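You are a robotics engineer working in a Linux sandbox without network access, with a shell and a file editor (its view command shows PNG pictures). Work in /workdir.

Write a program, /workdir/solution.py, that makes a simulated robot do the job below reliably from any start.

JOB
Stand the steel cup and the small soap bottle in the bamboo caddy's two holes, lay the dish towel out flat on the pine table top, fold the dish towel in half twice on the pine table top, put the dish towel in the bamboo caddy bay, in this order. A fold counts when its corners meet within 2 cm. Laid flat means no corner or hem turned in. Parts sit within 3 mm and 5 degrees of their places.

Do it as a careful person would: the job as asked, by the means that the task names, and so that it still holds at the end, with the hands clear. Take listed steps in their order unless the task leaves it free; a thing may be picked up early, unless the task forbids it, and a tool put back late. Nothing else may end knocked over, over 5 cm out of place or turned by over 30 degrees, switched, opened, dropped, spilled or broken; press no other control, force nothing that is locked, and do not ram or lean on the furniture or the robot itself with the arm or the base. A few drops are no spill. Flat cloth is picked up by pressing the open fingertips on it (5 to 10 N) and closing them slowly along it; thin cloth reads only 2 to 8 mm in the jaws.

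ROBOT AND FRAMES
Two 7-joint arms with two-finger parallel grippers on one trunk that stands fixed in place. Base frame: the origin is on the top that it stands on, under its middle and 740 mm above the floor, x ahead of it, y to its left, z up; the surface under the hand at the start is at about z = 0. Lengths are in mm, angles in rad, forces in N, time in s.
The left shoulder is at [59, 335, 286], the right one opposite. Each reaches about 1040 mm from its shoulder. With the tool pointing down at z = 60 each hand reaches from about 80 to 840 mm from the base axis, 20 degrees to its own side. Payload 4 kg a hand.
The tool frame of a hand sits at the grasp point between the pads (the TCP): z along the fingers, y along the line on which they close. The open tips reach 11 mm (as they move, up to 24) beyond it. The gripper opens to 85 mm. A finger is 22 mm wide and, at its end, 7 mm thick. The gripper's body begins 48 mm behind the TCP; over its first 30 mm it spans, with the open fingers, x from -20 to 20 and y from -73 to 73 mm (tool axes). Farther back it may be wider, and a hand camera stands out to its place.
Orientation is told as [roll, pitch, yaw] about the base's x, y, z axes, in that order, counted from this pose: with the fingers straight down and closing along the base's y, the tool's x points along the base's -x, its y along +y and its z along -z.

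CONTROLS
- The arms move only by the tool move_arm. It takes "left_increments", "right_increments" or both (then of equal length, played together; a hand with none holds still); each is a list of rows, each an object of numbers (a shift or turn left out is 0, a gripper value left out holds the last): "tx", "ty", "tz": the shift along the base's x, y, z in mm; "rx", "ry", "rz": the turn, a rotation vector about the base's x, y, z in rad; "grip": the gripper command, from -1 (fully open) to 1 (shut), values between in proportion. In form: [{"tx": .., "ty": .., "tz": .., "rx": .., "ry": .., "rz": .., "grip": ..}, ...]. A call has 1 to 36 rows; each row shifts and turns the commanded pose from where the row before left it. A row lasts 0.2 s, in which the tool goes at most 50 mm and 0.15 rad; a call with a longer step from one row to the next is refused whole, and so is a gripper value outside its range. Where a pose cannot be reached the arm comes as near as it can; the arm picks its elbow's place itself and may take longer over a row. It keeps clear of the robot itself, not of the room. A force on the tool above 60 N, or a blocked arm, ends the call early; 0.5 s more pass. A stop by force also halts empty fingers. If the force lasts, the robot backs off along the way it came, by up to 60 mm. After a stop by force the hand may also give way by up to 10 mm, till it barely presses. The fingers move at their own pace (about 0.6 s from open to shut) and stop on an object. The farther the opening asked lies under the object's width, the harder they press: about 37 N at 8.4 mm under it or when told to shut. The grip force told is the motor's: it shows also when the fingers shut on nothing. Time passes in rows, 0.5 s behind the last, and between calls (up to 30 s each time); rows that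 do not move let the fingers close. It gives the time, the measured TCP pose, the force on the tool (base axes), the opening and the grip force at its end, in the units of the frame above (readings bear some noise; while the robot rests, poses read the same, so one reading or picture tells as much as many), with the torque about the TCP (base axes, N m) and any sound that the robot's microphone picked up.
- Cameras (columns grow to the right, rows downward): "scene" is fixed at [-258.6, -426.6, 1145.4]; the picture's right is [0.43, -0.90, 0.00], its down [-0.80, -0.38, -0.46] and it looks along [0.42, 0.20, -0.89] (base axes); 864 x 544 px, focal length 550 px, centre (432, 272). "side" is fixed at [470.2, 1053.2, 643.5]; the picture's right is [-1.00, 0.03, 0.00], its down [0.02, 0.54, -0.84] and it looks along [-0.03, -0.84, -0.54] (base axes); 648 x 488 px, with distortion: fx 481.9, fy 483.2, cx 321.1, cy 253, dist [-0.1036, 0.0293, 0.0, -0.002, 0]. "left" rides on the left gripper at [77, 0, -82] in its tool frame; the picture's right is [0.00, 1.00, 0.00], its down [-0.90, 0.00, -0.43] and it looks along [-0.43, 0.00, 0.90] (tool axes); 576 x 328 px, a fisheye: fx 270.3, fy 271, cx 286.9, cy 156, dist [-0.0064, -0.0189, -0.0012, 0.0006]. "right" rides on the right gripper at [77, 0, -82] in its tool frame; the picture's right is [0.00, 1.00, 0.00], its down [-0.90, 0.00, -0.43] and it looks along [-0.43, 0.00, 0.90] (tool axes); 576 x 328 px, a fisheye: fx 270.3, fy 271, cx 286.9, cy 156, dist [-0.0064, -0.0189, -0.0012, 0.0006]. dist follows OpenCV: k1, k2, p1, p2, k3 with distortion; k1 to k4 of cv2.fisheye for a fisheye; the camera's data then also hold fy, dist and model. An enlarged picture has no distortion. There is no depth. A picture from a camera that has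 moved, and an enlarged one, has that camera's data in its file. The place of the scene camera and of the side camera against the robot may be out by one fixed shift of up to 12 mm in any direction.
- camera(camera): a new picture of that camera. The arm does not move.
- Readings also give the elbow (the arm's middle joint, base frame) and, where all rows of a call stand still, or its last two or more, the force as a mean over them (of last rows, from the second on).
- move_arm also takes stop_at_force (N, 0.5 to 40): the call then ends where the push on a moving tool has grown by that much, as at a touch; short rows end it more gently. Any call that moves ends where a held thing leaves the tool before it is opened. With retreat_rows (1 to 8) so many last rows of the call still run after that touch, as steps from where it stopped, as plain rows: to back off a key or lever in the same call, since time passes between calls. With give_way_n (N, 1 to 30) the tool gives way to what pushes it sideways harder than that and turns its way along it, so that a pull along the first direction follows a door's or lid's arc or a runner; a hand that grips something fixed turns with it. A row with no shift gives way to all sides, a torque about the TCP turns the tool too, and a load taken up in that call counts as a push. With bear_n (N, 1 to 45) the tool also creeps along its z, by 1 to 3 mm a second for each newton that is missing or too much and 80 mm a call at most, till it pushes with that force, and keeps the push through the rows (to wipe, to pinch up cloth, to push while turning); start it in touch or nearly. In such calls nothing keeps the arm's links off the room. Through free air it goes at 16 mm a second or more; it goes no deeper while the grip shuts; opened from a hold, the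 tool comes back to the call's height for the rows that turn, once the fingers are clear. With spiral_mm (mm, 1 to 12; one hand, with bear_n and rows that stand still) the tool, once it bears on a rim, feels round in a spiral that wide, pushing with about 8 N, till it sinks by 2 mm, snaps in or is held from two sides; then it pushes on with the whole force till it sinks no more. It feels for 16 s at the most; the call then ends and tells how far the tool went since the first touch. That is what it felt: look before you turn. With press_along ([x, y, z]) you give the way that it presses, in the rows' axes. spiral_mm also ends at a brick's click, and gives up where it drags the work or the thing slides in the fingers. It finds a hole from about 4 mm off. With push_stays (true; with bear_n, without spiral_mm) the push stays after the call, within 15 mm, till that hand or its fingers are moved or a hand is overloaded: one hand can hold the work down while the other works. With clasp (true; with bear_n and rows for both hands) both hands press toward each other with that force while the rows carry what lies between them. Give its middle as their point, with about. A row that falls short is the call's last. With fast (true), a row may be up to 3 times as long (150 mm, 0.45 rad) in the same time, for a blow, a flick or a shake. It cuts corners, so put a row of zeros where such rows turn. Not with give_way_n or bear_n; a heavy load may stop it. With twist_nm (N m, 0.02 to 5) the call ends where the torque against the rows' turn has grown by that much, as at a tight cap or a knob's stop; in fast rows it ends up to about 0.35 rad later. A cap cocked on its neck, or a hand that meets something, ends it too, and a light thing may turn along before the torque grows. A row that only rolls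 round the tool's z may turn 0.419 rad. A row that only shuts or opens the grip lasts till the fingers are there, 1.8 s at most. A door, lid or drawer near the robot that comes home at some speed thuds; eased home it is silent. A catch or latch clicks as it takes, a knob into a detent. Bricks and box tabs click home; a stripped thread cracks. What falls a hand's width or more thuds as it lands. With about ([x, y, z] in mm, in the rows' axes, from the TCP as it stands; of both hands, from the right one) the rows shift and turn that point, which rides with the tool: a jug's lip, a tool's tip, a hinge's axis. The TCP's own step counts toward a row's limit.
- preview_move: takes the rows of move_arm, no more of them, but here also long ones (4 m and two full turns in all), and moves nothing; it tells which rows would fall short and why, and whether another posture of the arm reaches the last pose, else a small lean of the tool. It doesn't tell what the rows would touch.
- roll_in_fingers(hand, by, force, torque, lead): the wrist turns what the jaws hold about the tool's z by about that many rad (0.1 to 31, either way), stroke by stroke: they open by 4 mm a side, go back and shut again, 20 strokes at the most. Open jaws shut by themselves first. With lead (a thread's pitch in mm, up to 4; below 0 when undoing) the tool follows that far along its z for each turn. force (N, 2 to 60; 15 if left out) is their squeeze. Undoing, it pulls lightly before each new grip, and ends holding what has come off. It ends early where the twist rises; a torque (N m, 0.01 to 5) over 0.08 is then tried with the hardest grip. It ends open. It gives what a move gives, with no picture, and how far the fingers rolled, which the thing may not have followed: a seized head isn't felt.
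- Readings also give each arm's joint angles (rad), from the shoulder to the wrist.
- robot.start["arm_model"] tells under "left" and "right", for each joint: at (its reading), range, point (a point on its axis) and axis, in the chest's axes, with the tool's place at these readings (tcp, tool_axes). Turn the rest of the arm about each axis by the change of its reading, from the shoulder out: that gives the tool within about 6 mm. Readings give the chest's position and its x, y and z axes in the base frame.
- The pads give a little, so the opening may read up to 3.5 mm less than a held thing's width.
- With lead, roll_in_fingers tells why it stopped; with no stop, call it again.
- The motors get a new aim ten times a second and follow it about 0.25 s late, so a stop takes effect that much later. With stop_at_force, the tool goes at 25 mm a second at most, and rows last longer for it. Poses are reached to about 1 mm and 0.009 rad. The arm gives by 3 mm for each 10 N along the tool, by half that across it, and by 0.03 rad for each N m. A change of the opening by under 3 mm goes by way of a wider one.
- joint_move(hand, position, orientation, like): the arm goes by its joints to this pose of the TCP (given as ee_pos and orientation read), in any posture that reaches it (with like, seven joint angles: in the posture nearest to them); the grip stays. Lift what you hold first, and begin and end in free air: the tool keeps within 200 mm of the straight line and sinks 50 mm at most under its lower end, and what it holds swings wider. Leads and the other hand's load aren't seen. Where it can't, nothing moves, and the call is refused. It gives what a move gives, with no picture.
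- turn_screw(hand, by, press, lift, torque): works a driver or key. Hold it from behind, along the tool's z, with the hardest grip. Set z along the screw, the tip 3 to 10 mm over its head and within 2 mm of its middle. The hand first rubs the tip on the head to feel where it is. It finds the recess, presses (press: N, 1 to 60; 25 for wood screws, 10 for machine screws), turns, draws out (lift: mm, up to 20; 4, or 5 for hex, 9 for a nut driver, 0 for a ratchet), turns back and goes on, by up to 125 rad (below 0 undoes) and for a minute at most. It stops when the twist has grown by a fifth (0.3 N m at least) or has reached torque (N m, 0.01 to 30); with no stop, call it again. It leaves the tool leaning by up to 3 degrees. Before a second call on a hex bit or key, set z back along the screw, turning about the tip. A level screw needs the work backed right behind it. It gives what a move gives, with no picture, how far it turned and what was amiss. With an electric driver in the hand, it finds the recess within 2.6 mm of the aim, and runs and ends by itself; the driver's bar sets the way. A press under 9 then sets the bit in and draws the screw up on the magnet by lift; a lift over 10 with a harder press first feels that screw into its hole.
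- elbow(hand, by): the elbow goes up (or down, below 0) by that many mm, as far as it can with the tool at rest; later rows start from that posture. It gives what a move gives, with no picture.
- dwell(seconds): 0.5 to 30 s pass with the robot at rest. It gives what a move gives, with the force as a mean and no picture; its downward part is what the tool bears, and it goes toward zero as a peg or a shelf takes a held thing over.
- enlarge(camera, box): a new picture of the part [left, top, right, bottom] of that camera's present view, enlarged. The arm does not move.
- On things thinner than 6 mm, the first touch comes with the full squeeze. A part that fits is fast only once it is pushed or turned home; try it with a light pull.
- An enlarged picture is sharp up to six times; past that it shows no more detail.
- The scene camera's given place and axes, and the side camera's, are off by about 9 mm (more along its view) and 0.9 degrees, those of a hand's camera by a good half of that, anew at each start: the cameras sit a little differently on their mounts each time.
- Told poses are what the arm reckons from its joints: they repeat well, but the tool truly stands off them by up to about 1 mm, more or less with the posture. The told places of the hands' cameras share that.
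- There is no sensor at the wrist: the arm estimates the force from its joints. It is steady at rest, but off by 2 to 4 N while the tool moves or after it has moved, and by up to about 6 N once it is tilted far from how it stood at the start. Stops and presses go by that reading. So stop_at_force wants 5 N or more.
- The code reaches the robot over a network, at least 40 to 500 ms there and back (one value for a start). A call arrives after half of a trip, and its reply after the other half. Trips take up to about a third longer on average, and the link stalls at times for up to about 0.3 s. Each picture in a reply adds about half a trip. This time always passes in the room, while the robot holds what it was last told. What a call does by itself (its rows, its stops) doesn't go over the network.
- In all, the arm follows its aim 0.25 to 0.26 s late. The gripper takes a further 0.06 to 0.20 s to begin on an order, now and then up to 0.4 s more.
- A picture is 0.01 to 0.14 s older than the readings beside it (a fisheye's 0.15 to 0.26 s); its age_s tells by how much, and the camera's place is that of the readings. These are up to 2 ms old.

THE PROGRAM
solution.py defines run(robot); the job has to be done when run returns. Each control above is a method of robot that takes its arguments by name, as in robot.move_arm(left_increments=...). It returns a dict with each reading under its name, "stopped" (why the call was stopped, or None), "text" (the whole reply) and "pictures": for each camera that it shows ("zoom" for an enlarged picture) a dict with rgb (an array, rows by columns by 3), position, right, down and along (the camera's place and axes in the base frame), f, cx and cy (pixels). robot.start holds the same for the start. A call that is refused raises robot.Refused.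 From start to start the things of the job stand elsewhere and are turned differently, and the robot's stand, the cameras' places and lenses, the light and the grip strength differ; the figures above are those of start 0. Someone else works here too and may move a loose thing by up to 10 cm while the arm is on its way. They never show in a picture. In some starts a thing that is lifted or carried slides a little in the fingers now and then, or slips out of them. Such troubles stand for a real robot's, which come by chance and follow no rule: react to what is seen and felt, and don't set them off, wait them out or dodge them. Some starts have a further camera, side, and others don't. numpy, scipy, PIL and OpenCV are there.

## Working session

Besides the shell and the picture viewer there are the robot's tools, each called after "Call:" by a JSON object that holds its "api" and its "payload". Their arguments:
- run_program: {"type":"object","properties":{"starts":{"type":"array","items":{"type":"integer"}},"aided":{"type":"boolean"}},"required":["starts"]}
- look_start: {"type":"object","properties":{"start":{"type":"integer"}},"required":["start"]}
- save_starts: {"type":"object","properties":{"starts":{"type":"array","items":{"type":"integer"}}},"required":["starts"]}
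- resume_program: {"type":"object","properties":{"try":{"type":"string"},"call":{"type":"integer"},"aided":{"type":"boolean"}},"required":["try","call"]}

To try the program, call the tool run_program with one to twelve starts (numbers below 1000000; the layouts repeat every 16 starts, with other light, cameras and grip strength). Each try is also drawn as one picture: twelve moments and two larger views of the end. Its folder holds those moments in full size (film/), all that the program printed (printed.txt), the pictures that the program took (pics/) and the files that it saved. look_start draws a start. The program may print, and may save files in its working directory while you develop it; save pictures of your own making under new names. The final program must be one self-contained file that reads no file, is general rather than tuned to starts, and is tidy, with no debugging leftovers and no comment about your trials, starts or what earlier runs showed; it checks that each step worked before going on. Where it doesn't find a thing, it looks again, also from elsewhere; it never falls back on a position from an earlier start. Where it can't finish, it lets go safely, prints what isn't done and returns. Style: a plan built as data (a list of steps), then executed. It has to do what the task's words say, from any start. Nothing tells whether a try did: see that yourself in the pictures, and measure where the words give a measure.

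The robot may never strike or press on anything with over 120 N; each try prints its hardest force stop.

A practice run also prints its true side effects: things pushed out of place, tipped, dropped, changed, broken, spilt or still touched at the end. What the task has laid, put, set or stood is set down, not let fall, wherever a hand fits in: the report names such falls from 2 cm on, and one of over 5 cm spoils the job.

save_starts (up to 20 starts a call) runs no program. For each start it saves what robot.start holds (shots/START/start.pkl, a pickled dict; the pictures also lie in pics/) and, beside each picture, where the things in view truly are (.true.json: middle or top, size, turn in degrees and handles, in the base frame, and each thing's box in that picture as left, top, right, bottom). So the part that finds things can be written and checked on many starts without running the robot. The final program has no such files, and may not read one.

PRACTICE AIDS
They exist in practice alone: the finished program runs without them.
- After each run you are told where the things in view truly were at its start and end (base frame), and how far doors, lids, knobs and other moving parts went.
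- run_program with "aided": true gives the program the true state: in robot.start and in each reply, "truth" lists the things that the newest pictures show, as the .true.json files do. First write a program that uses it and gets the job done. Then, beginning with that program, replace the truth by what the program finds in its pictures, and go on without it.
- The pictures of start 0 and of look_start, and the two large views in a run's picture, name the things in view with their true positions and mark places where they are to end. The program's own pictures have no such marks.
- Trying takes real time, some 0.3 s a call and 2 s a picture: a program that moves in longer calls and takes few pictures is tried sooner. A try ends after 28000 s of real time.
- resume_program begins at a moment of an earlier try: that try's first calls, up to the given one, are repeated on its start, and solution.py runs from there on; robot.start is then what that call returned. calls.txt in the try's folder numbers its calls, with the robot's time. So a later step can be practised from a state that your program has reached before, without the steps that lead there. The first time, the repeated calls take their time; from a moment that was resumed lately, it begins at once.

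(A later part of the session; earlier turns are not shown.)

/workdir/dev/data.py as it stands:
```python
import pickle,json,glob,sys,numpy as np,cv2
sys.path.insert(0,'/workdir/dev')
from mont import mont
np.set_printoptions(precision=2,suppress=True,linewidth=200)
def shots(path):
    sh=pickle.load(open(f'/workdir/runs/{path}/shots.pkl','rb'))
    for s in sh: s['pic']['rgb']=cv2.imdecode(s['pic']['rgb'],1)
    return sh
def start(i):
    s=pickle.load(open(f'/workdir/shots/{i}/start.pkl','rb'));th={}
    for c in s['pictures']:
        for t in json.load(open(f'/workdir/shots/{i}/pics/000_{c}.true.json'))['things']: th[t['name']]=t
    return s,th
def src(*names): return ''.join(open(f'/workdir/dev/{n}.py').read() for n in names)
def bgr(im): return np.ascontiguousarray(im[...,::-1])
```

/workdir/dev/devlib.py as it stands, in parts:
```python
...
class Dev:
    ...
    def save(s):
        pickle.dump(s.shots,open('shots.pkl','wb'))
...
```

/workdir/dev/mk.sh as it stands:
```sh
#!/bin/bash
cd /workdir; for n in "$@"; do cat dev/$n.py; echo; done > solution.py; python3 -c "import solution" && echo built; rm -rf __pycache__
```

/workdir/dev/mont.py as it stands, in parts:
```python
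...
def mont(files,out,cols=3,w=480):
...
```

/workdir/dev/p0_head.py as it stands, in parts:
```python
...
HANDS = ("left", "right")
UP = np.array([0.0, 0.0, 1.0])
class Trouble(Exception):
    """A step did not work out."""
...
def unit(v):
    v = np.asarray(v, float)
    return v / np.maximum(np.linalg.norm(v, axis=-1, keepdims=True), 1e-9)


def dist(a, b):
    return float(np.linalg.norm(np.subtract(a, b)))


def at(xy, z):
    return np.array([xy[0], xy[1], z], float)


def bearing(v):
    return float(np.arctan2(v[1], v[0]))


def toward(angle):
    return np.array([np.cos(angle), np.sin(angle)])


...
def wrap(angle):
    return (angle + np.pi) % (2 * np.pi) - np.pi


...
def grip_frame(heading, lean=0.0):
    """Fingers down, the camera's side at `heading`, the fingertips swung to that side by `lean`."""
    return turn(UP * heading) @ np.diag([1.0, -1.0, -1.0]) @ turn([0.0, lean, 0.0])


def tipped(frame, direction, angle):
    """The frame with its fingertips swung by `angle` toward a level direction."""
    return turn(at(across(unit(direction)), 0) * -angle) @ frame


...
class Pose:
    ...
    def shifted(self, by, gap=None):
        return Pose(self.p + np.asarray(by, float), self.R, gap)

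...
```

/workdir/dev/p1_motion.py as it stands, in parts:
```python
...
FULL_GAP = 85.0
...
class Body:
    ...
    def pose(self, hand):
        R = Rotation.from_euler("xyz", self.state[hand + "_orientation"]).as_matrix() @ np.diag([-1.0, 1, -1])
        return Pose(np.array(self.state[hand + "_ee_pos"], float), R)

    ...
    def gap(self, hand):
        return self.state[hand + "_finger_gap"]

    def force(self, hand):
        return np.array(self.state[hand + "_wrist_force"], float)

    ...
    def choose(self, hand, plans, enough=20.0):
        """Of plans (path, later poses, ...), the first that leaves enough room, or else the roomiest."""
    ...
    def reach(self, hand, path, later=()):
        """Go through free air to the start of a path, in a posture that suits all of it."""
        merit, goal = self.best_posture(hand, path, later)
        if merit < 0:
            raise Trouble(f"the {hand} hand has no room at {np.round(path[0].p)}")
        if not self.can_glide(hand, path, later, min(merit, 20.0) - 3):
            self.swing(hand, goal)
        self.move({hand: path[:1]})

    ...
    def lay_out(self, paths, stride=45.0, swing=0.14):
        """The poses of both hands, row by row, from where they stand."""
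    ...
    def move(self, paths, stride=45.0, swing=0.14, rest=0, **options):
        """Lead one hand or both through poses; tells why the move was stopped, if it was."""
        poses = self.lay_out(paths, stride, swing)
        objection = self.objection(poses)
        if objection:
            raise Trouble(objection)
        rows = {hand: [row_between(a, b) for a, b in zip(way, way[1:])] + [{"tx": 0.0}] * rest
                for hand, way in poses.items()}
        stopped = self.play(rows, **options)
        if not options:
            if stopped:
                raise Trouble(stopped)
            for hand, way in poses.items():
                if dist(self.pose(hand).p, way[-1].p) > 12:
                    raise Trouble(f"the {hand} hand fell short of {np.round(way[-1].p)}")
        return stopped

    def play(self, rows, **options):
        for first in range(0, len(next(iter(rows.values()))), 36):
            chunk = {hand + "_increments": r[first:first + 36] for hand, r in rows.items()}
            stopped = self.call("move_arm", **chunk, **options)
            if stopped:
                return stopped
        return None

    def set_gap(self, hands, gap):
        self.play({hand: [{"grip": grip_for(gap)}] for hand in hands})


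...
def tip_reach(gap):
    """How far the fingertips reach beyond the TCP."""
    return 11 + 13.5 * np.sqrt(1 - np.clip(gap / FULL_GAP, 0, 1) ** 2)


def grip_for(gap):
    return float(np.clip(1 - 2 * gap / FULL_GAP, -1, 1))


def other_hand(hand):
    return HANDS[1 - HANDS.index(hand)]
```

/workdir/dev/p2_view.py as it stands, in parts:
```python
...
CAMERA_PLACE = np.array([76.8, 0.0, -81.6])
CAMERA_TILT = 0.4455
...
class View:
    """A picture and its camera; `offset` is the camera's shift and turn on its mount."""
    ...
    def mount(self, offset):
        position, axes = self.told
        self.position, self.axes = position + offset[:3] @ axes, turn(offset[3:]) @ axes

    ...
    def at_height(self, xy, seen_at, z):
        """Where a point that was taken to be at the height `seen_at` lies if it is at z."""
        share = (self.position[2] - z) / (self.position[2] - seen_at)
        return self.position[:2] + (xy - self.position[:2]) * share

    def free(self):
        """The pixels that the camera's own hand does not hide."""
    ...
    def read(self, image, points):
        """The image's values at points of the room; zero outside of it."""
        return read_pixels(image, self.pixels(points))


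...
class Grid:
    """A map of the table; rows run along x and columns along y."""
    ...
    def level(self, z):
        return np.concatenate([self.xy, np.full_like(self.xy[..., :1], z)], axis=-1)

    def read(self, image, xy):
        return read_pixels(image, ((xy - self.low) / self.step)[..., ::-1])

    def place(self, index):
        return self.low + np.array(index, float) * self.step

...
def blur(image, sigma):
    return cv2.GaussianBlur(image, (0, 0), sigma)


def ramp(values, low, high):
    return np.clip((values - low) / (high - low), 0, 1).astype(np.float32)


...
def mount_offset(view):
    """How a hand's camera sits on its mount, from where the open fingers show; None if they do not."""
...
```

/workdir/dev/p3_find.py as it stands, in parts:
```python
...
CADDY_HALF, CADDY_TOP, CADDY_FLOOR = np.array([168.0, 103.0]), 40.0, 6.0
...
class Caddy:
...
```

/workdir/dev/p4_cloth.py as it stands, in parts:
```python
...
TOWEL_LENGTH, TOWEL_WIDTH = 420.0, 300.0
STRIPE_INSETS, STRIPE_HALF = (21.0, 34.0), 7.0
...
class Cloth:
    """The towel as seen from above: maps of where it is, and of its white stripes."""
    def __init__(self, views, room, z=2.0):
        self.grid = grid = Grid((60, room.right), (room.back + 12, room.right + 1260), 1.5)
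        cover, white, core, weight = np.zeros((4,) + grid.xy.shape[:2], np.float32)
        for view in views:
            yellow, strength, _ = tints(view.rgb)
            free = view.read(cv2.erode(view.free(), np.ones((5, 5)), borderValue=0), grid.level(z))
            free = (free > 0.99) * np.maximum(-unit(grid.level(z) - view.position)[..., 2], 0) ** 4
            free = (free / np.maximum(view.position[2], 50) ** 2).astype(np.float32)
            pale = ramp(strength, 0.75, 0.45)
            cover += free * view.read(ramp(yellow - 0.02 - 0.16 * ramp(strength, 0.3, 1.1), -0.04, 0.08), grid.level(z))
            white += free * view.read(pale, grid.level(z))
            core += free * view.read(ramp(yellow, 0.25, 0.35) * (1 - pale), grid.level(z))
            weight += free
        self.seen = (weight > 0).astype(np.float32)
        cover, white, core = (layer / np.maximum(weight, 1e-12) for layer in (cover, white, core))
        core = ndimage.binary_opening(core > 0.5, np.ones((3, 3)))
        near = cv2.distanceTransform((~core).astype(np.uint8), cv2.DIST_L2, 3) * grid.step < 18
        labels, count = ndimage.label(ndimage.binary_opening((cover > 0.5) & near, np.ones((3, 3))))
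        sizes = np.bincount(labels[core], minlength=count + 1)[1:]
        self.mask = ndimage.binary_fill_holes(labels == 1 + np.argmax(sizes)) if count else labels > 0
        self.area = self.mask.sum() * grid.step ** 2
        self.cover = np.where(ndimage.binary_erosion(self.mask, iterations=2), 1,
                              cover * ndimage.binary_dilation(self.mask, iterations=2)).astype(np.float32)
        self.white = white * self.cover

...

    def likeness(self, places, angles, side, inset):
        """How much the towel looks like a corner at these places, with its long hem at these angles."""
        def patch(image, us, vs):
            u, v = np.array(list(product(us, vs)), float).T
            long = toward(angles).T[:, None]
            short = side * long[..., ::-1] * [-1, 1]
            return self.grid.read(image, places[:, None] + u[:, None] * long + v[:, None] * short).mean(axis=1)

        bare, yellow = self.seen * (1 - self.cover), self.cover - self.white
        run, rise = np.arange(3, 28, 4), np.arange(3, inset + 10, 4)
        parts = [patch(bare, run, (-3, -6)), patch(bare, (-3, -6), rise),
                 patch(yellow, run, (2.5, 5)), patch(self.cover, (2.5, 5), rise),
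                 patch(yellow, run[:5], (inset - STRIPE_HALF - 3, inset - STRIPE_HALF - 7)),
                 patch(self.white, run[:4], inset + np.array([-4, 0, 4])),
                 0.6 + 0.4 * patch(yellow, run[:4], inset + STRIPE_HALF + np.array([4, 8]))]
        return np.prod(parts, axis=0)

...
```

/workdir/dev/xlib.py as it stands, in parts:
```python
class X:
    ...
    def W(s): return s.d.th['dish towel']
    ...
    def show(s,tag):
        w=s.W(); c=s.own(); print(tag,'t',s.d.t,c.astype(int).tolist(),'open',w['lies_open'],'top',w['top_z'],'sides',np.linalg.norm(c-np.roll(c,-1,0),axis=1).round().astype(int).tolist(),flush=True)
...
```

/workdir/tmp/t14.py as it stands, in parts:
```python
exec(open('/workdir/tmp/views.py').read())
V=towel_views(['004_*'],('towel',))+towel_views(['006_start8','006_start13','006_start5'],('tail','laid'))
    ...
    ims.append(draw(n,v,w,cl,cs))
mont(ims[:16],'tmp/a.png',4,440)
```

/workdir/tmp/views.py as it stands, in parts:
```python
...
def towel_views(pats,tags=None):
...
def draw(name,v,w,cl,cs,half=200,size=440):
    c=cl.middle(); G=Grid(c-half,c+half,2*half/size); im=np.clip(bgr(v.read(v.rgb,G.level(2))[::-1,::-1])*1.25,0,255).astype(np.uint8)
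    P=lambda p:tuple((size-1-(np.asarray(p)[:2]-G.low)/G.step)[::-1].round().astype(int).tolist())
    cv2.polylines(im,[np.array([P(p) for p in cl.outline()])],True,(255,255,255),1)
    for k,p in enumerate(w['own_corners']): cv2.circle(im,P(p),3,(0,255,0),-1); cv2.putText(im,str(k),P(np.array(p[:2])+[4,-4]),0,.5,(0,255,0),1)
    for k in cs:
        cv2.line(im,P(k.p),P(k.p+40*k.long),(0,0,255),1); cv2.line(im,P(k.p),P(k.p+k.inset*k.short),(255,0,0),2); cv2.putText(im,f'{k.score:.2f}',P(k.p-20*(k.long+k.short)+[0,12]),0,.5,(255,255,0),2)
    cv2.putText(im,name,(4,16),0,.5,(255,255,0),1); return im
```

Call:
{"api": "run_program", "payload": {"starts": [0,4,11,12,2,14,8,6], "aided": true}}

```text
start 0: the program ran to its end; ended at 134 s after 58 calls; force stops 0; side effects: none; picture: runs/007_start0/film.png
truly, at the start (base frame, mm): steel brush cup middle [531.0, -520.0, 43.0], turned -88.0 degrees; small soap bottle middle [174.0, -535.0, 59.0], turned -99.0 degrees; dish towel middle [457.0, 392.0, 24.0], its own corners [[326.0, 427.0, 3.0], [436.0, 393.0, 2.0], [599.0, 332.0, 15.0], [430.0, 287.0, 1.0]], 24% lying open; pine table top top [348.0, -25.0, 0.0], turned -90.0 degrees; bamboo caddy bay top [444.0, -345.0, 6.0], turned -90.0 degrees; bamboo caddy middle [408.0, -345.0, 20.0], turned -90.0 degrees
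truly, at the end (base frame, mm): steel brush cup middle [531.0, -520.0, 43.0], turned -88.0 degrees; small soap bottle middle [174.0, -535.0, 59.0], turned -99.0 degrees; dish towel middle [415.0, 333.0, 18.0], its own corners [[325.0, 431.0, 3.0], [435.0, 394.0, 2.0], [569.0, 229.0, 6.0], [321.0, 194.0, 1.0]], 42% lying open; pine table top top [348.0, -25.0, 0.0], turned -90.0 degrees; bamboo caddy bay top [444.0, -345.0, 6.0], turned -90.0 degrees; bamboo caddy middle [408.0, -345.0, 20.0], turned -90.0 degrees
  corner z 1.0 moved 0 score 0.96
('v', 40, 14, 18) z 25.7 gap 2.3 2.3 corner in tool [12.0, 1.0, 25.0]  corner z 1.0 moved 4 score 0.63
('v', 30, 14, 12) z 25.7 gap 2.9 2.9 corner in tool [13.0, 1.0, 25.0]  corner z 1.0 moved 8 score 0.53
('bis', 40, 20, 20) z 25.7 gap 2.0 2.0 corner in tool [-11.0, 11.0, 42.0]  corner z 1.0 moved 10 score 0.84
('v', 40, 20, 30) z 26.1 gap 2.3 2.3 corner in tool [8.0, 6.0, 50.0]  corner z 1.0 moved 16 score None

start 4: the program ran to its end; ended at 77 s after 44 calls; force stops 0; side effects: none; picture: runs/007_start4/film.png
truly, at the start (base frame, mm): steel brush cup middle [207.0, -421.0, 43.0], turned 118.0 degrees; small soap bottle middle [376.0, -436.0, 59.0], turned 106.0 degrees; dish towel middle [361.0, 504.0, 26.0], its own corners [[234.0, 499.0, 4.0], [341.0, 495.0, 1.0], [491.0, 505.0, 13.0], [338.0, 408.0, 1.0]], 24% lying open; pine table top top [298.0, 75.0, 0.0], turned -90.0 degrees; bamboo caddy bay top [394.0, -245.0, 6.0], turned -90.0 degrees; bamboo caddy middle [358.0, -245.0, 20.0], turned -90.0 degrees
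truly, at the end (base frame, mm): steel brush cup middle [207.0, -421.0, 43.0], turned 118.0 degrees; small soap bottle middle [376.0, -436.0, 59.0], turned 106.0 degrees; dish towel middle [349.0, 482.0, 21.0], its own corners [[234.0, 499.0, 1.0], [341.0, 495.0, 1.0], [493.0, 473.0, 9.0], [284.0, 347.0, 1.0]], 33% lying open; pine table top top [298.0, 75.0, 0.0], turned -90.0 degrees; bamboo caddy bay top [394.0, -245.0, 6.0], turned -90.0 degrees; bamboo caddy middle [358.0, -245.0, 20.0], turned -90.0 degrees
  corner z 1.0 moved 0 score 0.98
lift stopped in row 3 (left hand): the held thing left the tool; the commanded pose is now the measured one
('v', 30, 14, 25) z 25.5 gap 0.0 0.0 corner in tool [13.0, 20.0, 39.0]  corner z 1.0 moved 36 score 0.89
('v', 44, 14, 10) z 25.3 gap 2.4 2.4 corner in tool [12.0, 0.0, 25.0]  corner z 1.0 moved 9 score 0.83
('u', 40, 18, 14) z 27.1 gap 1.8 1.8 corner in tool [-2.0, -1.0, 26.0]  corner z 1.0 moved 5 score None

start 11: the program ran to its end; ended at 159 s after 60 calls; force stops 0; side effects: none; picture: runs/007_start11/film.png
truly, at the start (base frame, mm): steel brush cup middle [53.0, -721.0, 43.0], turned 136.0 degrees; small soap bottle middle [68.0, -603.0, 59.0], turned -151.0 degrees; dish towel middle [374.0, 259.0, 18.0], its own corners [[271.0, 342.0, 3.0], [371.0, 271.0, 2.0], [511.0, 176.0, 1.0], [317.0, 121.0, 1.0]], 29% lying open; pine table top top [298.0, -175.0, 0.0], turned -90.0 degrees; bamboo caddy bay top [394.0, -495.0, 6.0], turned -90.0 degrees; bamboo caddy middle [358.0, -495.0, 20.0], turned -90.0 degrees
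truly, at the end (base frame, mm): steel brush cup middle [53.0, -721.0, 43.0], turned 136.0 degrees; small soap bottle middle [68.0, -603.0, 59.0], turned -151.0 degrees; dish towel middle [324.0, 186.0, 11.0], its own corners [[275.0, 344.0, 7.0], [370.0, 270.0, 1.0], [475.0, 29.0, 3.0], [196.0, 13.0, 1.0]], 54% lying open; pine table top top [298.0, -175.0, 0.0], turned -90.0 degrees; bamboo caddy bay top [394.0, -495.0, 6.0], turned -90.0 degrees; bamboo caddy middle [358.0, -495.0, 20.0], turned -90.0 degrees
  corner z 1.0 moved 0 score 0.97
('v', 40, 20, 30) z 25.8 gap 4.5 1.9 corner in tool [15.0, 7.0, 41.0]  corner z 1.0 moved 9 score 0.95
('bis', 30, 12, 12) z 25.5 gap 2.4 2.4 corner in tool [-1.0, 5.0, 34.0]  corner z 1.0 moved 4 score 0.32
('v', 30, 14, 25) z 25.7 gap 2.4 2.4 corner in tool [14.0, 17.0, 32.0]  corner z 1.0 moved 13 score 0.94
('v', 44, 14, 10) z 25.8 gap 2.9 2.9 corner in tool [-4.0, 6.0, 39.0]  corner z 1.0 moved 24 score None

start 12: the program ran to its end; ended at 108 s after 56 calls; force stops 0; side effects: none; picture: runs/007_start12/film.png
truly, at the start (base frame, mm): steel brush cup middle [400.0, -443.0, 43.0], turned -71.0 degrees; small soap bottle middle [196.0, -406.0, 59.0], turned 54.0 degrees; dish towel middle [541.0, 448.0, 26.0], its own corners [[407.0, 469.0, 5.0], [528.0, 453.0, 1.0], [681.0, 418.0, 2.0], [549.0, 363.0, 1.0]], 21% lying open; pine table top top [348.0, 75.0, 0.0], turned -90.0 degrees; bamboo caddy bay top [444.0, -245.0, 6.0], turned -90.0 degrees; bamboo caddy middle [408.0, -245.0, 20.0], turned -90.0 degrees
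truly, at the end (base frame, mm): steel brush cup middle [400.0, -443.0, 43.0], turned -71.0 degrees; small soap bottle middle [196.0, -406.0, 59.0], turned 54.0 degrees; dish towel middle [533.0, 426.0, 19.0], its own corners [[407.0, 475.0, 3.0], [528.0, 453.0, 1.0], [682.0, 380.0, 1.0], [510.0, 274.0, 11.0]], 32% lying open; pine table top top [348.0, 75.0, 0.0], turned -90.0 degrees; bamboo caddy bay top [444.0, -245.0, 6.0], turned -90.0 degrees; bamboo caddy middle [408.0, -245.0, 20.0], turned -90.0 degrees
  corner z 1.0 moved 0 score 0.96
('bis', 30, 12, 12) z 25.0 gap 2.0 1.6 corner in tool [-4.0, 1.0, 26.0]  corner z 1.0 moved 15 score 0.88
('v', 30, 14, 25) z 24.7 gap 0.0 0.0 corner in tool [-2.0, 6.0, 80.0]  corner z 1.0 moved 42 score 0.87
('v', 44, 14, 10) z 24.8 gap 2.3 2.3 corner in tool [4.0, 1.0, 24.0]  corner z 3.0 moved 4 score 0.66
('u', 40, 18, 14) z 25.9 gap 1.6 1.6 corner in tool [3.0, -1.0, 8.0]  corner z 11.0 moved 8 score 0.38

start 2: the program ran to its end; ended at 130 s after 55 calls; force stops 0; side effects: none; picture: runs/007_start2/film.png
truly, at the start (base frame, mm): steel brush cup middle [405.0, -625.0, 43.0], turned -160.0 degrees; small soap bottle middle [73.0, -646.0, 59.0], turned 32.0 degrees; dish towel middle [489.0, 345.0, 28.0], its own corners [[371.0, 369.0, 2.0], [468.0, 346.0, 1.0], [609.0, 317.0, 2.0], [500.0, 234.0, 1.0]], 20% lying open; pine table top top [348.0, -125.0, 0.0], turned -90.0 degrees; bamboo caddy bay top [444.0, -445.0, 6.0], turned -90.0 degrees; bamboo caddy middle [408.0, -445.0, 20.0], turned -90.0 degrees
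truly, at the end (base frame, mm): steel brush cup middle [405.0, -625.0, 43.0], turned -160.0 degrees; small soap bottle middle [73.0, -646.0, 59.0], turned 32.0 degrees; dish towel middle [477.0, 293.0, 18.0], its own corners [[374.0, 382.0, 1.0], [467.0, 343.0, 1.0], [623.0, 239.0, 4.0], [384.0, 106.0, 1.0]], 40% lying open; pine table top top [348.0, -125.0, 0.0], turned -90.0 degrees; bamboo caddy bay top [444.0, -445.0, 6.0], turned -90.0 degrees; bamboo caddy middle [408.0, -445.0, 20.0], turned -90.0 degrees
  corner z 1.0 moved 0 score 0.81
('v', 40, 20, 30) z 27.5 gap 3.2 1.7 corner in tool [-1.0, 32.0, 51.0]  corner z 1.0 moved 17 score 0.92
('bis', 30, 12, 12) z 25.4 gap 2.0 2.0 corner in tool [4.0, 11.0, 34.0]  corner z 1.0 moved 5 score 0.83
('v', 30, 14, 25) z 25.6 gap 2.3 2.3 corner in tool [11.0, 11.0, 39.0]  corner z 1.0 moved 6 score 0.85
('v', 44, 14, 10) z 25.5 gap 2.3 2.3 corner in tool [16.0, -0.0, 25.0]  corner z 1.0 moved 13 score 0.77

start 14: the program ran to its end; ended at 136 s after 58 calls; force stops 0; side effects: none; picture: runs/007_start14/film.png
truly, at the start (base frame, mm): steel brush cup middle [190.0, -455.0, 43.0], turned -100.0 degrees; small soap bottle middle [418.0, -464.0, 59.0], turned -103.0 degrees; dish towel middle [415.0, 440.0, 26.0], its own corners [[283.0, 442.0, 3.0], [406.0, 467.0, 1.0], [548.0, 437.0, 4.0], [418.0, 376.0, 4.0]], 20% lying open; pine table top top [348.0, 25.0, 0.0], turned -90.0 degrees; bamboo caddy bay top [444.0, -295.0, 6.0], turned -90.0 degrees; bamboo caddy middle [408.0, -295.0, 20.0], turned -90.0 degrees
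truly, at the end (base frame, mm): steel brush cup middle [190.0, -455.0, 43.0], turned -100.0 degrees; small soap bottle middle [418.0, -464.0, 59.0], turned -103.0 degrees; dish towel middle [395.0, 425.0, 18.0], its own corners [[279.0, 444.0, 2.0], [406.0, 467.0, 1.0], [546.0, 400.0, 1.0], [344.0, 332.0, 1.0]], 29% lying open; pine table top top [348.0, 25.0, 0.0], turned -90.0 degrees; bamboo caddy bay top [444.0, -295.0, 6.0], turned -90.0 degrees; bamboo caddy middle [408.0, -295.0, 20.0], turned -90.0 degrees
  corner z 4.0 moved 0 score 0.97
('bis', 40, 20, 20) z 26.2 gap 2.4 2.4 corner in tool [5.0, 5.0, 37.0]  corner z 1.0 moved 8 score 0.52
('v', 40, 20, 30) z 26.3 gap 2.0 2.0 corner in tool [-10.0, -17.0, 33.0]  corner z 1.0 moved 19 score 0.44
('bis', 30, 12, 12) z 25.4 gap 2.4 2.4 corner in tool [1.0, 1.0, 27.0]  corner z 1.0 moved 5 score 0.43
('v', 30, 14, 25) z 25.7 gap 1.6 1.6 corner in tool [-2.0, 5.0, 65.0]  corner z 1.0 moved 52 score None

start 8: the program ran to its end; ended at 29 s after 16 calls; force stops 0; side effects: none; picture: runs/007_start8/film.png
truly, at the start (base frame, mm): steel brush cup middle [456.0, -514.0, 43.0], turned 96.0 degrees; small soap bottle middle [241.0, -541.0, 59.0], turned -60.0 degrees; dish towel middle [453.0, 336.0, 19.0], its own corners [[319.0, 374.0, 3.0], [437.0, 335.0, 2.0], [588.0, 300.0, 2.0], [407.0, 240.0, 2.0]], 26% lying open; pine table top top [348.0, -25.0, 0.0], turned -90.0 degrees; bamboo caddy bay top [444.0, -345.0, 6.0], turned -90.0 degrees; bamboo caddy middle [408.0, -345.0, 20.0], turned -90.0 degrees
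truly, at the end (base frame, mm): steel brush cup middle [456.0, -514.0, 43.0], turned 96.0 degrees; small soap bottle middle [241.0, -541.0, 59.0], turned -60.0 degrees; dish towel middle [448.0, 332.0, 17.0], its own corners [[319.0, 374.0, 3.0], [437.0, 335.0, 2.0], [588.0, 300.0, 2.0], [381.0, 220.0, 1.0]], 31% lying open; pine table top top [348.0, -25.0, 0.0], turned -90.0 degrees; bamboo caddy bay top [444.0, -345.0, 6.0], turned -90.0 degrees; bamboo caddy middle [408.0, -345.0, 20.0], turned -90.0 degrees
  corner z 2.0 moved 0 score 0.97
('bis', 40, 13, 13) z 25.6 gap 2.0 2.0 corner in tool [-2.0, 0.0, 24.0]  corner z 1.0 moved 8 score None

start 6: the program ran to its end; ended at 122 s after 55 calls; force stops 0; side effects: none; picture: runs/007_start6/film.png
truly, at the start (base frame, mm): steel brush cup middle [312.0, -553.0, 43.0], turned 96.0 degrees; small soap bottle middle [421.0, -520.0, 59.0], turned 16.0 degrees; dish towel middle [428.0, 367.0, 25.0], its own corners [[299.0, 347.0, 6.0], [418.0, 357.0, 1.0], [559.0, 350.0, 2.0], [409.0, 278.0, 1.0]], 23% lying open; pine table top top [348.0, -25.0, 0.0], turned -90.0 degrees; bamboo caddy bay top [444.0, -345.0, 6.0], turned -90.0 degrees; bamboo caddy middle [408.0, -345.0, 20.0], turned -90.0 degrees
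truly, at the end (base frame, mm): steel brush cup middle [312.0, -553.0, 43.0], turned 96.0 degrees; small soap bottle middle [421.0, -520.0, 59.0], turned 16.0 degrees; dish towel middle [406.0, 330.0, 19.0], its own corners [[298.0, 347.0, 5.0], [411.0, 348.0, 1.0], [544.0, 298.0, 8.0], [330.0, 191.0, 1.0]], 36% lying open; pine table top top [348.0, -25.0, 0.0], turned -90.0 degrees; bamboo caddy bay top [444.0, -345.0, 6.0], turned -90.0 degrees; bamboo caddy middle [408.0, -345.0, 20.0], turned -90.0 degrees
  corner z 1.0 moved 0 score 0.97
('v', 30, 14, 25) z 25.6 gap 0.0 0.0 corner in tool [-3.0, 11.0, 82.0]  corner z 1.0 moved 35 score 0.87
('v', 44, 14, 10) z 25.7 gap 2.8 2.8 corner in tool [13.0, 1.0, 26.0]  corner z 4.0 moved 1 score 0.6
('u', 40, 18, 14) z 25.9 gap 3.6 3.2 corner in tool [-9.0, 0.0, 13.0]  corner z 1.0 moved 9 score 0.36
('bis', 40, 13, 13) z 25.5 gap 3.6 2.8 corner in tool [-3.0, 0.0, 25.0]  corner z 1.0 moved 5 score None
```

```bash
cd /workdir; cat > tmp/t15.py <<'E'
exec(open('/workdir/tmp/views.py').read())
ims=[]
for r in (0,4,11,12,2,14,6,8):
    V=towel_views([f'007_start{r}'])[1:]; row=[]
    var=[l.split(' z ')[0] for l in open(f'runs/007_start{r}/printed.txt') if l.startswith('(')]
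    for (n,v,w),t in zip(V,var):
        c=np.array(w['own_corners'][3][:2])+15; G=Grid(c-60,c+60,.5); im=np.clip(bgr(v.read(v.rgb,G.level(2))[::-1,::-1])*1.2,0,255).astype(np.uint8)
        cv2.putText(im,f'{r} {t}',(3,14),0,.5,(255,255,0),1); cv2.circle(im,(150,150),2,(0,255,0),-1); row.append(im)
    ims+=row
mont(ims,'tmp/a.png',7,240)
E
python3 tmp/t15.py
```

```text
(no output)
```

View /workdir/tmp/a.png

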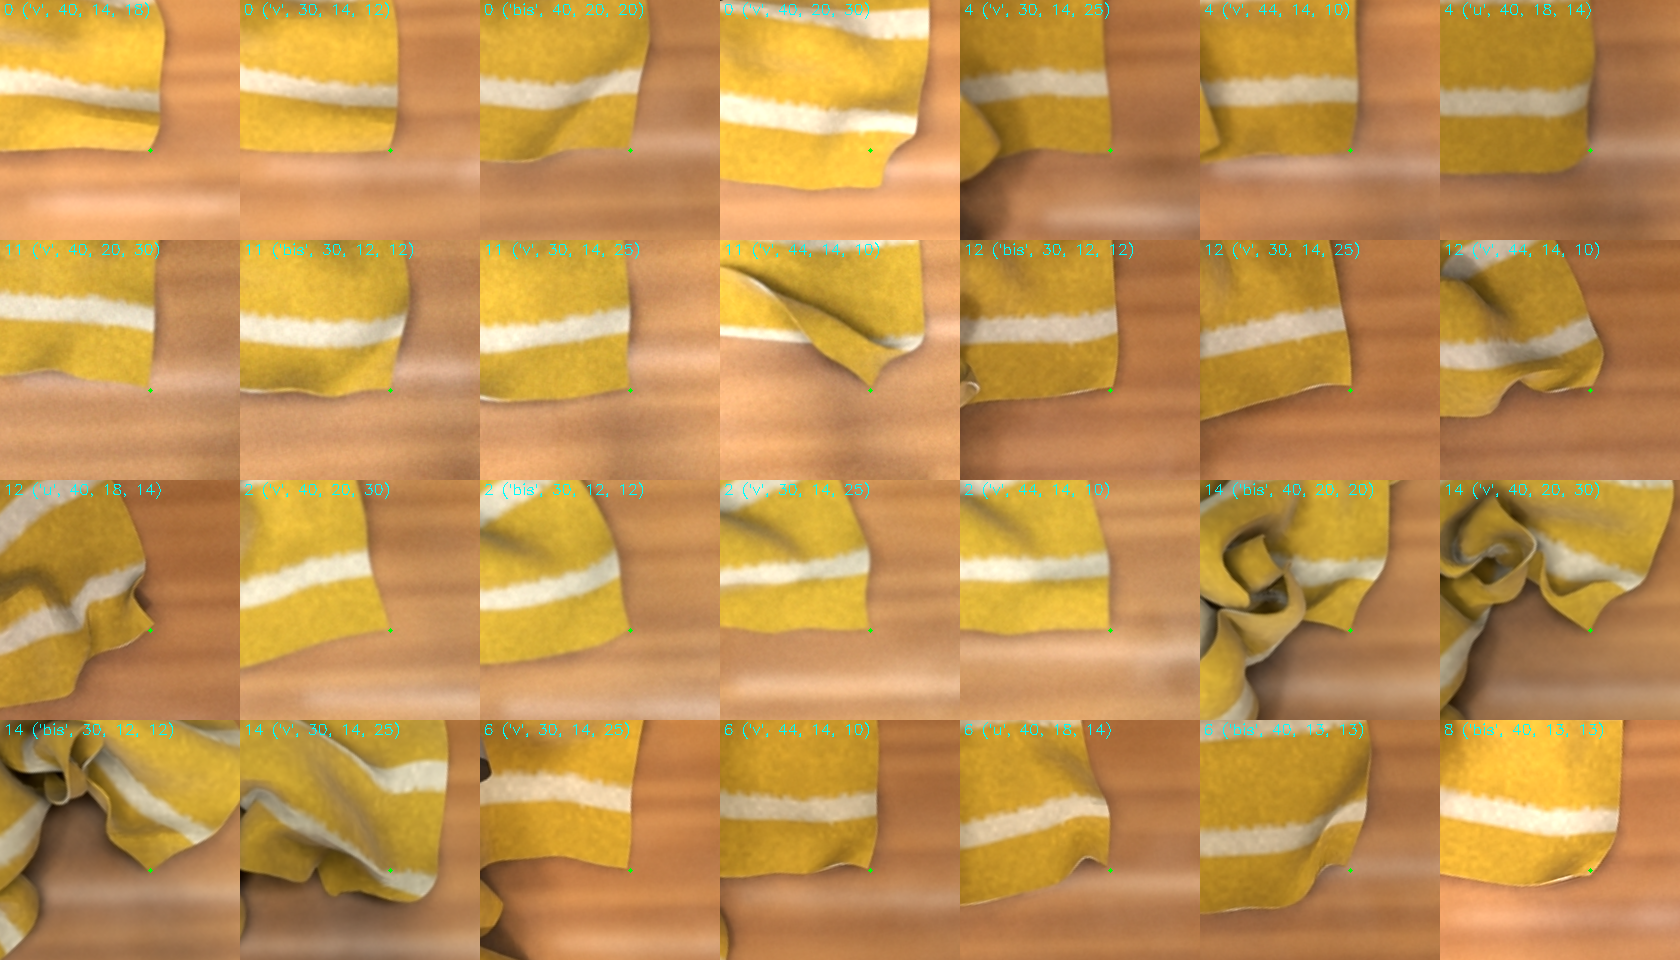

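```bash
cd /workdir; cat > dev/p5_eyes.py <<'E'
# ---------------------------------------------------------------- looking

HEADINGS = (0.0, 0.5, -0.5, 1.0, -1.0, 1.5, -1.5, 2.0, -2.0)


class Eyes:
    """Takes pictures with the hands' cameras."""

    def __init__(self, body):
        self.body = body
        self.offsets = {hand: [] for hand in HANDS}
        height, width = body.robot.start["pictures"]["left"]["rgb"].shape[:2]
        self.box = [(width - height) // 2, 0, (width + height) // 2, height]

    def picture(self, hand):
        body, offsets = self.body, self.offsets[hand]
        view = View(body.robot.enlarge(camera=hand, box=self.box)["pictures"]["zoom"], gap=body.gap(hand))
        if len(offsets) < 3 and view.gap > FULL_GAP - 2:
            offset = mount_offset(view)
            if offset is not None:
                offsets.append(offset)
        view.mount(np.median(offsets, axis=0) if offsets else np.zeros(6))
        return view

    def look(self, hand, spot, height, headings=HEADINGS):
        """A picture from above, with the spot in the middle of what the fingers leave free."""
        def plans():
            for tilt, z in ((0.0, height), (-0.25, height), (0.25, height), (0.0, 0.8 * height)):
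                for heading in headings:
                    R = grip_frame(heading, CAMERA_TILT + tilt)
                    camera = at(spot - z * np.tan(0.27 + tilt) * toward(heading), z)
                    yield [Pose(camera - R @ CAMERA_PLACE, R, FULL_GAP)], ()

        plan = self.body.choose(hand, plans())
        if plan is None:
            raise Trouble(f"the {hand} hand cannot look at {np.round(spot)}")
        self.body.reach(hand, plan[0])
        return self.picture(hand)

E
cat > dev/p7_towel.py <<'E'
# ---------------------------------------------------------------- handling the towel

PINCH_GAP, BITE, CORNER_INSET = 44.0, 32.0, 14.0
SIDES = {"left": 1.0, "right": -1.0}


def tips_at(xy, z, R, gap=0.0):
    """The pose that has the fingertips over a point, with their lowest edge at the height z."""
    tilt = 8 * abs(R[2, 0]) + (gap / 2 + 5) * abs(R[2, 1])
    return Pose(at(xy, z + tilt) - tip_reach(gap) * R[:, 2], R, gap)


@dataclass
class Pinch:
    """A hold across a hem: the outer finger comes down beside the cloth, the inner one on it."""
    hand: str
    hem: np.ndarray
    inward: np.ndarray
    heading: float
    lean: float
    bite: float = BITE

    def frame(self):
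        return grip_frame(self.heading, self.lean)

    def held(self):
        return self.hem + self.bite * self.inward

    def approach(self):
        spread = self.bite + PINCH_GAP - BITE
        down = tips_at(self.held() - spread / 2 * self.inward, 0, self.frame(), spread)
        return [down.shifted(-95 * down.R[:, 2], FULL_GAP), down.shifted(16 * UP, spread), down]

    def lifted(self, z):
        return tips_at(self.held(), z, self.frame())


def corner_pinches(hand, corner):
    """The ways of pinching the long hem at a corner, the squarest first."""
    for skew, lean in ((0, 0), (0, 0.25), (0, -0.25), (0, 0.5), (0, -0.5), (0.35, 0.3), (-0.35, 0.3),
                       (0.35, -0.3), (-0.35, -0.3), (0.35, 0.55), (-0.35, 0.55)):
        for back in (0, np.pi):
            inward = toward(bearing(corner.short) + skew)
            yield Pinch(hand, corner.p + (CORNER_INSET + 12 * abs(skew)) * corner.long, inward,
                        bearing(corner.long) + skew + back, lean)


class Towel:
    """Spreads, folds and stows the towel."""

    def __init__(self, body, eyes, caddy, spot):
        self.body, self.eyes, self.caddy, self.spot = body, eyes, caddy, spot
        beside_caddy = caddy.place(CADDY_HALF * [[1, 1], [1, -1], [-1, 1], [-1, -1]])[:, 1].max()
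        self.middle_y = max(beside_caddy + TOWEL_LENGTH / 2 + 40, 0.0)
        self.near_x = min(body.room.back - TOWEL_WIDTH - 80, 330.0)

    # ---- looking

    def park(self, hand):
        """Takes a hand out of the way, to its own side."""
        body, here = self.body, self.body.pose(hand)
        if SIDES[hand] * (here.p[1] - self.middle_y) > 290 and here.p[2] > 170:
            return
        heading = bearing(here.R[:, 0])
        places = product((420, 480, 360), (310, 360), sorted(HEADINGS, key=lambda h: abs(wrap(h - heading))))
        plan = body.choose(hand, (([Pose(np.array([x, self.middle_y + SIDES[hand] * y, 200.0]),
                                         tipped(grip_frame(h), (1, 0), 0.2), FULL_GAP)], ()) for x, y, h in places))
        if plan is None:
            raise Trouble(f"the {hand} hand finds no place to wait")
        body.reach(hand, plan[0])

    def survey(self, hand="left", spot=None, whole=True):
        """Looks at the towel from above, from more places if it does not show whole."""
        spot, views = self.spot if spot is None else spot, []
        for _ in range(4):
            views.append(self.eyes.look(hand, spot, 410))
            cloth = Cloth(views, self.body.room)
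            if cloth.area < 3000:
                raise Trouble("the towel is not in sight")
            hidden = cloth.cut_off()
            if not whole or len(hidden) < 4:
                break
            spot = hidden[np.argmax(np.linalg.norm(hidden - spot, axis=1))]
            spot = spot + 40 * unit(cloth.middle() - spot)
        self.spot = cloth.middle()
        return cloth

    # ---- holding

    def holds(self, hand):
        return 0.7 < self.body.gap(hand) < 25

    def close_on(self, pinch):
        """Presses the open fingertips down and sweeps the outer one up to the inner one."""
        body, hand = self.body, pinch.hand
        _, above, down = pinch.approach()
        body.move({hand: [above]}, stride=30)
        if not body.move({hand: [down.shifted(-8 * UP)]}, stride=5, stop_at_force=6):
            raise Trouble("the fingertips met no table")
        step = pinch.inward * down.gap / 16
        rows = [{"tx": step[0], "ty": step[1], "grip": grip_for(gap)} for gap in np.linspace(down.gap, 0, 9)[1:]]
        body.play({hand: rows + [{"grip": 1.0}] * 2}, bear_n=7, press_along=[0, 0, -1])
        if not self.holds(hand):
            raise Trouble(f"the {hand} hand's pinch caught nothing")

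    def take_corner(self, pinch, corner, later):
        """Pinches a corner, after a close look at whether it still lies there."""
        self.body.reach(pinch.hand, pinch.approach(), later)
        close = Cloth([self.eyes.picture(pinch.hand)], self.body.room)
        tip = close.tip_near(corner.p, corner.long + corner.short)
        if tip is None:
            raise Trouble("the towel has moved")
        again = [c for c in close.corners() if dist(c.p, corner.p) < 12 and c.long @ corner.long > 0.9]
        pinch.hem = pinch.hem + (again[0].p if again else tip) - corner.p
        self.close_on(pinch)

    def release(self, hands, outward):
        """Opens the fingers, strokes the pinched hem outward and rises."""
        body = self.body
        body.play({hand: [{"grip": grip_for(gap)} for gap in (10, 20, 30, 30)] for hand in hands})
        paths = {}
        for hand in hands:
            here = body.pose(hand)
            tips = here.p + tip_reach(30) * here.R[:, 2]
            R = tipped(here.R, outward, 0.15)
            paths[hand] = [tips_at(tips[:2] + 50 * outward, tips[2] + 2, R, 30), tips_at(tips[:2] + 55 * outward, 90, R, 30)]
        body.move(paths, stride=20)
        body.set_gap(hands, FULL_GAP)

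    def let_go(self):
        """Sets down whatever the hands still hold, and lifts them clear."""
        body = self.body
        for hand in HANDS:
            if self.holds(hand):
                here = body.pose(hand)
                upright = grip_frame(bearing(np.cross(here.R[:, 1], -UP)))
                ways = [[tips_at((x, y), 6, R)] for x in (self.near_x + 60, self.near_x + 160, here.p[0])
                        for y in (self.middle_y + SIDES[hand] * 190, here.p[1]) for R in (upright, here.R)]
                self.first_possible({hand: way} for way in ways[::-1 if here.p[2] < 70 else 1])
        for hand in HANDS:
            if body.gap(hand) < FULL_GAP - 5 or body.pose(hand).p[2] < 80:
                body.set_gap([hand], 45)
                here = body.pose(hand)
                body.move({hand: [here.at_height(max(here.p[2], 120), FULL_GAP)]})

    def first_possible(self, choices, **options):
        """Makes the first of these moves that nothing speaks against."""
        objection = None
        for paths in choices:
            objection = self.body.objection(self.body.lay_out(paths))
            if not objection:
                return self.body.move(paths, **{"stride": 25, **options})
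        raise Trouble(objection)

    # ---- spreading

    def laying(self, hand, heading, half, hang=TOWEL_WIDTH, lean=1.05, end_lean=0.0):
        """Poses that hang the towel before the wall and draw it toward the robot onto the table."""
        y, frame = self.middle_y + SIDES[hand] * half, grip_frame(heading)
        end = self.near_x + BITE
        far, top = min(end + hang + 20, self.body.room.back - 32), hang - BITE + 25
        marks = ((far - 40, top + 15, lean), (far, top, lean), (end + 45, 25, end_lean + 0.2), (end, 3, end_lean))
        return [tips_at((x, y), z, tipped(frame, (1, 0), angle)) for x, z, angle in marks]

    def waiting(self, hand, heading):
        return tips_at((self.near_x + 150, self.middle_y + SIDES[hand] * 200), 70, grip_frame(heading))

    def plan_corner(self, hand, corner, drag):
        """A pinch at a corner, the poses after it and the heading at which to hold the hem; None if out of reach."""
        def plans():
            for pinch in corner_pinches(hand, corner):
                heading = -SIDES[hand] * np.pi / 2 * np.sign(toward(pinch.heading) @ corner.long)
                waiting = [self.waiting(hand, heading)] * drag
                yield pinch.approach(), [pinch.lifted(50), *waiting, *self.laying(hand, heading, 195)], pinch, heading

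        return self.body.choose(hand, plans(), enough=12)

    def lay(self, headings):
        """Lifts the two held corners, draws the hem between them taut and lays the towel down."""
        body = self.body

        def both(half, marks, **shape):
            return {hand: self.laying(hand, headings[hand], half, **shape)[marks] for hand in HANDS}

        tips = [body.pose(hand).p + tip_reach(0) * body.pose(hand).R[:, 2] for hand in HANDS]
        half = max(dist(*tips) / 2 - 20, 90)
        self.first_possible((both(half, slice(1), lean=lean) for lean in (1.05, 0.85, 1.2)), stride=35, rest=2)
        middle = (body.pose("left").p[1] - body.pose("right").p[1]) / 2
        stopped = body.move({hand: [body.pose(hand).shifted([0, SIDES[hand] * (255 - middle), 0])] for hand in HANDS},
                            stride=3, stop_at_force=5.5)
        half = (body.pose("left").p[1] - body.pose("right").p[1]) / 2
        print("taut", round(2 * half), (stopped or "")[:80], [(body.gap(h), body.force(h)[1]) for h in HANDS])
        if not all(self.holds(hand) for hand in HANDS):
            raise Trouble("a corner slipped out")
        half -= 2
        self.first_possible((both(half, slice(None), lean=lean, end_lean=end)
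                             for end in (0.0, -0.15, -0.3) for lean in (1.05, 0.85, 1.2)), stride=20)
        self.release(HANDS, np.array([-1.0, 0.0]))
        self.spot = np.array([self.near_x + TOWEL_WIDTH / 2, self.middle_y])

    def spread_once(self, cloth):
        """Takes the towel by two corners of a long hem, as far as they can be told, and lays it out."""
        body, corners = self.body, cloth.corners(0.15)
        print("corners", [(np.round(c.p).tolist(), c.inset, round(c.score, 2)) for c in corners])
        pairs = [(a.score * b.score + (a.p[0] + b.p[0]) / 2000, a, b) for a, b in product(corners, corners)
                 if min(a.score, b.score) > 0.5 and a.inset == b.inset and a.p[1] - b.p[1] > 250]
        for _, *pair in sorted(pairs, key=lambda pair: -pair[0]):
            self.park("left")
            plans = {hand: self.plan_corner(hand, corner, False) for hand, corner in zip(HANDS, pair)}
            if all(plans.values()):
                for hand, corner in zip(HANDS, pair):
                    self.take_corner(plans[hand][2], corner, plans[hand][1])
                    body.move({hand: [plans[hand][2].lifted(12)]})
                body.move({hand: plans[hand][1][:1] for hand in HANDS})
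                return self.lay({hand: plans[hand][3] for hand in HANDS})
        self.park("left")
        middle, headings = cloth.middle(), {}
        for corner in sorted(corners, key=lambda c: -c.score * (1.3 if c.inset == STRIPE_INSETS[1] else 1)):
            first = "right" if corner.p[1] < middle[1] else "left"
            plan = self.plan_corner(first, corner, True)
            if plan:
                break
        else:
            raise Trouble("no corner is in reach")
        self.take_corner(plan[2], corner, plan[1])
        body.move({first: plan[1][:2]}, stride=25)
        headings[first], second, held = plan[3], other_hand(first), plan[1][1].p[:2]
        cloth = self.survey(second, held + 300 * unit(middle - held), whole=False)
        others = [c for c in cloth.corners(0.1) if dist(c.p, held) > 180]
        print("others", [(np.round(c.p).tolist(), c.inset, round(c.score, 2)) for c in others])
        for other in sorted(others, key=lambda c: -c.score * (1 if c.inset == corner.inset else 0.5)):
            plan = self.plan_corner(second, other, False)
            if plan:
                break
        else:
            raise Trouble("no second corner is in reach")
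        self.take_corner(plan[2], other, plan[1])
        body.move({second: plan[1][:1]})
        headings[second] = plan[3]
        return self.lay(headings)

E
python3 - <<'E'
s=open('/workdir/dev/p4_cloth.py').read()
s=s.replace('''    def likeness(self''','''    def cut_off(self):
        """The points of the outline beyond which nothing was seen."""
        outline = self.outline()
        inside = outline[:, 0] < self.grid.xy[-1, 0, 0] - 20
        return outline[inside & (self.grid.read(cv2.erode(self.seen, np.ones((7, 7))), outline) < 0.5)]

    def tip_near(self, place, inward):
        """The outermost point of the outline at about this place, or None."""
        if self.area < 500:
            return None
        outline = self.outline()
        outline = outline[np.linalg.norm(outline - place, axis=1) < 25]
        tip = outline[np.argmin(outline @ inward)] if len(outline) else None
        return tip if tip is not None and dist(tip, place) < 15 else None

    def likeness(self''')
s=s.replace('''            pale = ramp(strength, 0.75, 0.45)
''','''            pale = ramp(strength, 0.75, 0.45)
            yellow = yellow + 0.15 * ramp(blur(view.rgb[..., 1], 0.8), 215, 240)
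''')
open('/workdir/dev/p4_cloth.py','w').write(s)
s=open('/workdir/dev/p1_motion.py').read()
s=s.replace("        self.move({hand: path[:1]})","        self.move({hand: path[:1]}, rest=2)")
s=s.replace('''        if not options:
            if stopped:
                raise Trouble(stopped)''','''        if not options:
            if stopped:
                raise Trouble(stopped)''')
open('/workdir/dev/p1_motion.py','w').write(s)
s=open('/workdir/dev/xlib.py').read()
s+='''
def towel_of(x):
    b=x.b; d=x.d
    if 'rgb' not in d.start.get('pictures',{}).get('left',{}): d.start=dict(d.start,pictures={'left':{'rgb':np.zeros((328,576,3))}})
    return Towel(b,Eyes(b),Caddy(x.C,0.),np.array(x.W()['centre'][:2]))
'''
open('/workdir/dev/xlib.py','w').write(s)
E
cat > dev/e7.py <<'E'
def run(robot):
    x=X(robot); b=x.b; d=x.d; t=towel_of(x)
    try:
        for n in range(3):
            d.tag=f's{n}'
            t.park('right'); cl=t.survey(); x.show(f's{n}'); d.tag=f'w{n}'
            if n==2: break
            try: t.spread_once(cl)
            except Trouble as e:
                print('trouble',d.t,e); t.let_go()
    except Trouble as e: print('TROUBLE',e)
    finally: d.save()
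E
dev/mk.sh p0_head p1_motion p2_view p3_find p4_cloth p5_eyes p7_towel devlib xlib e7
```

```text
built
```

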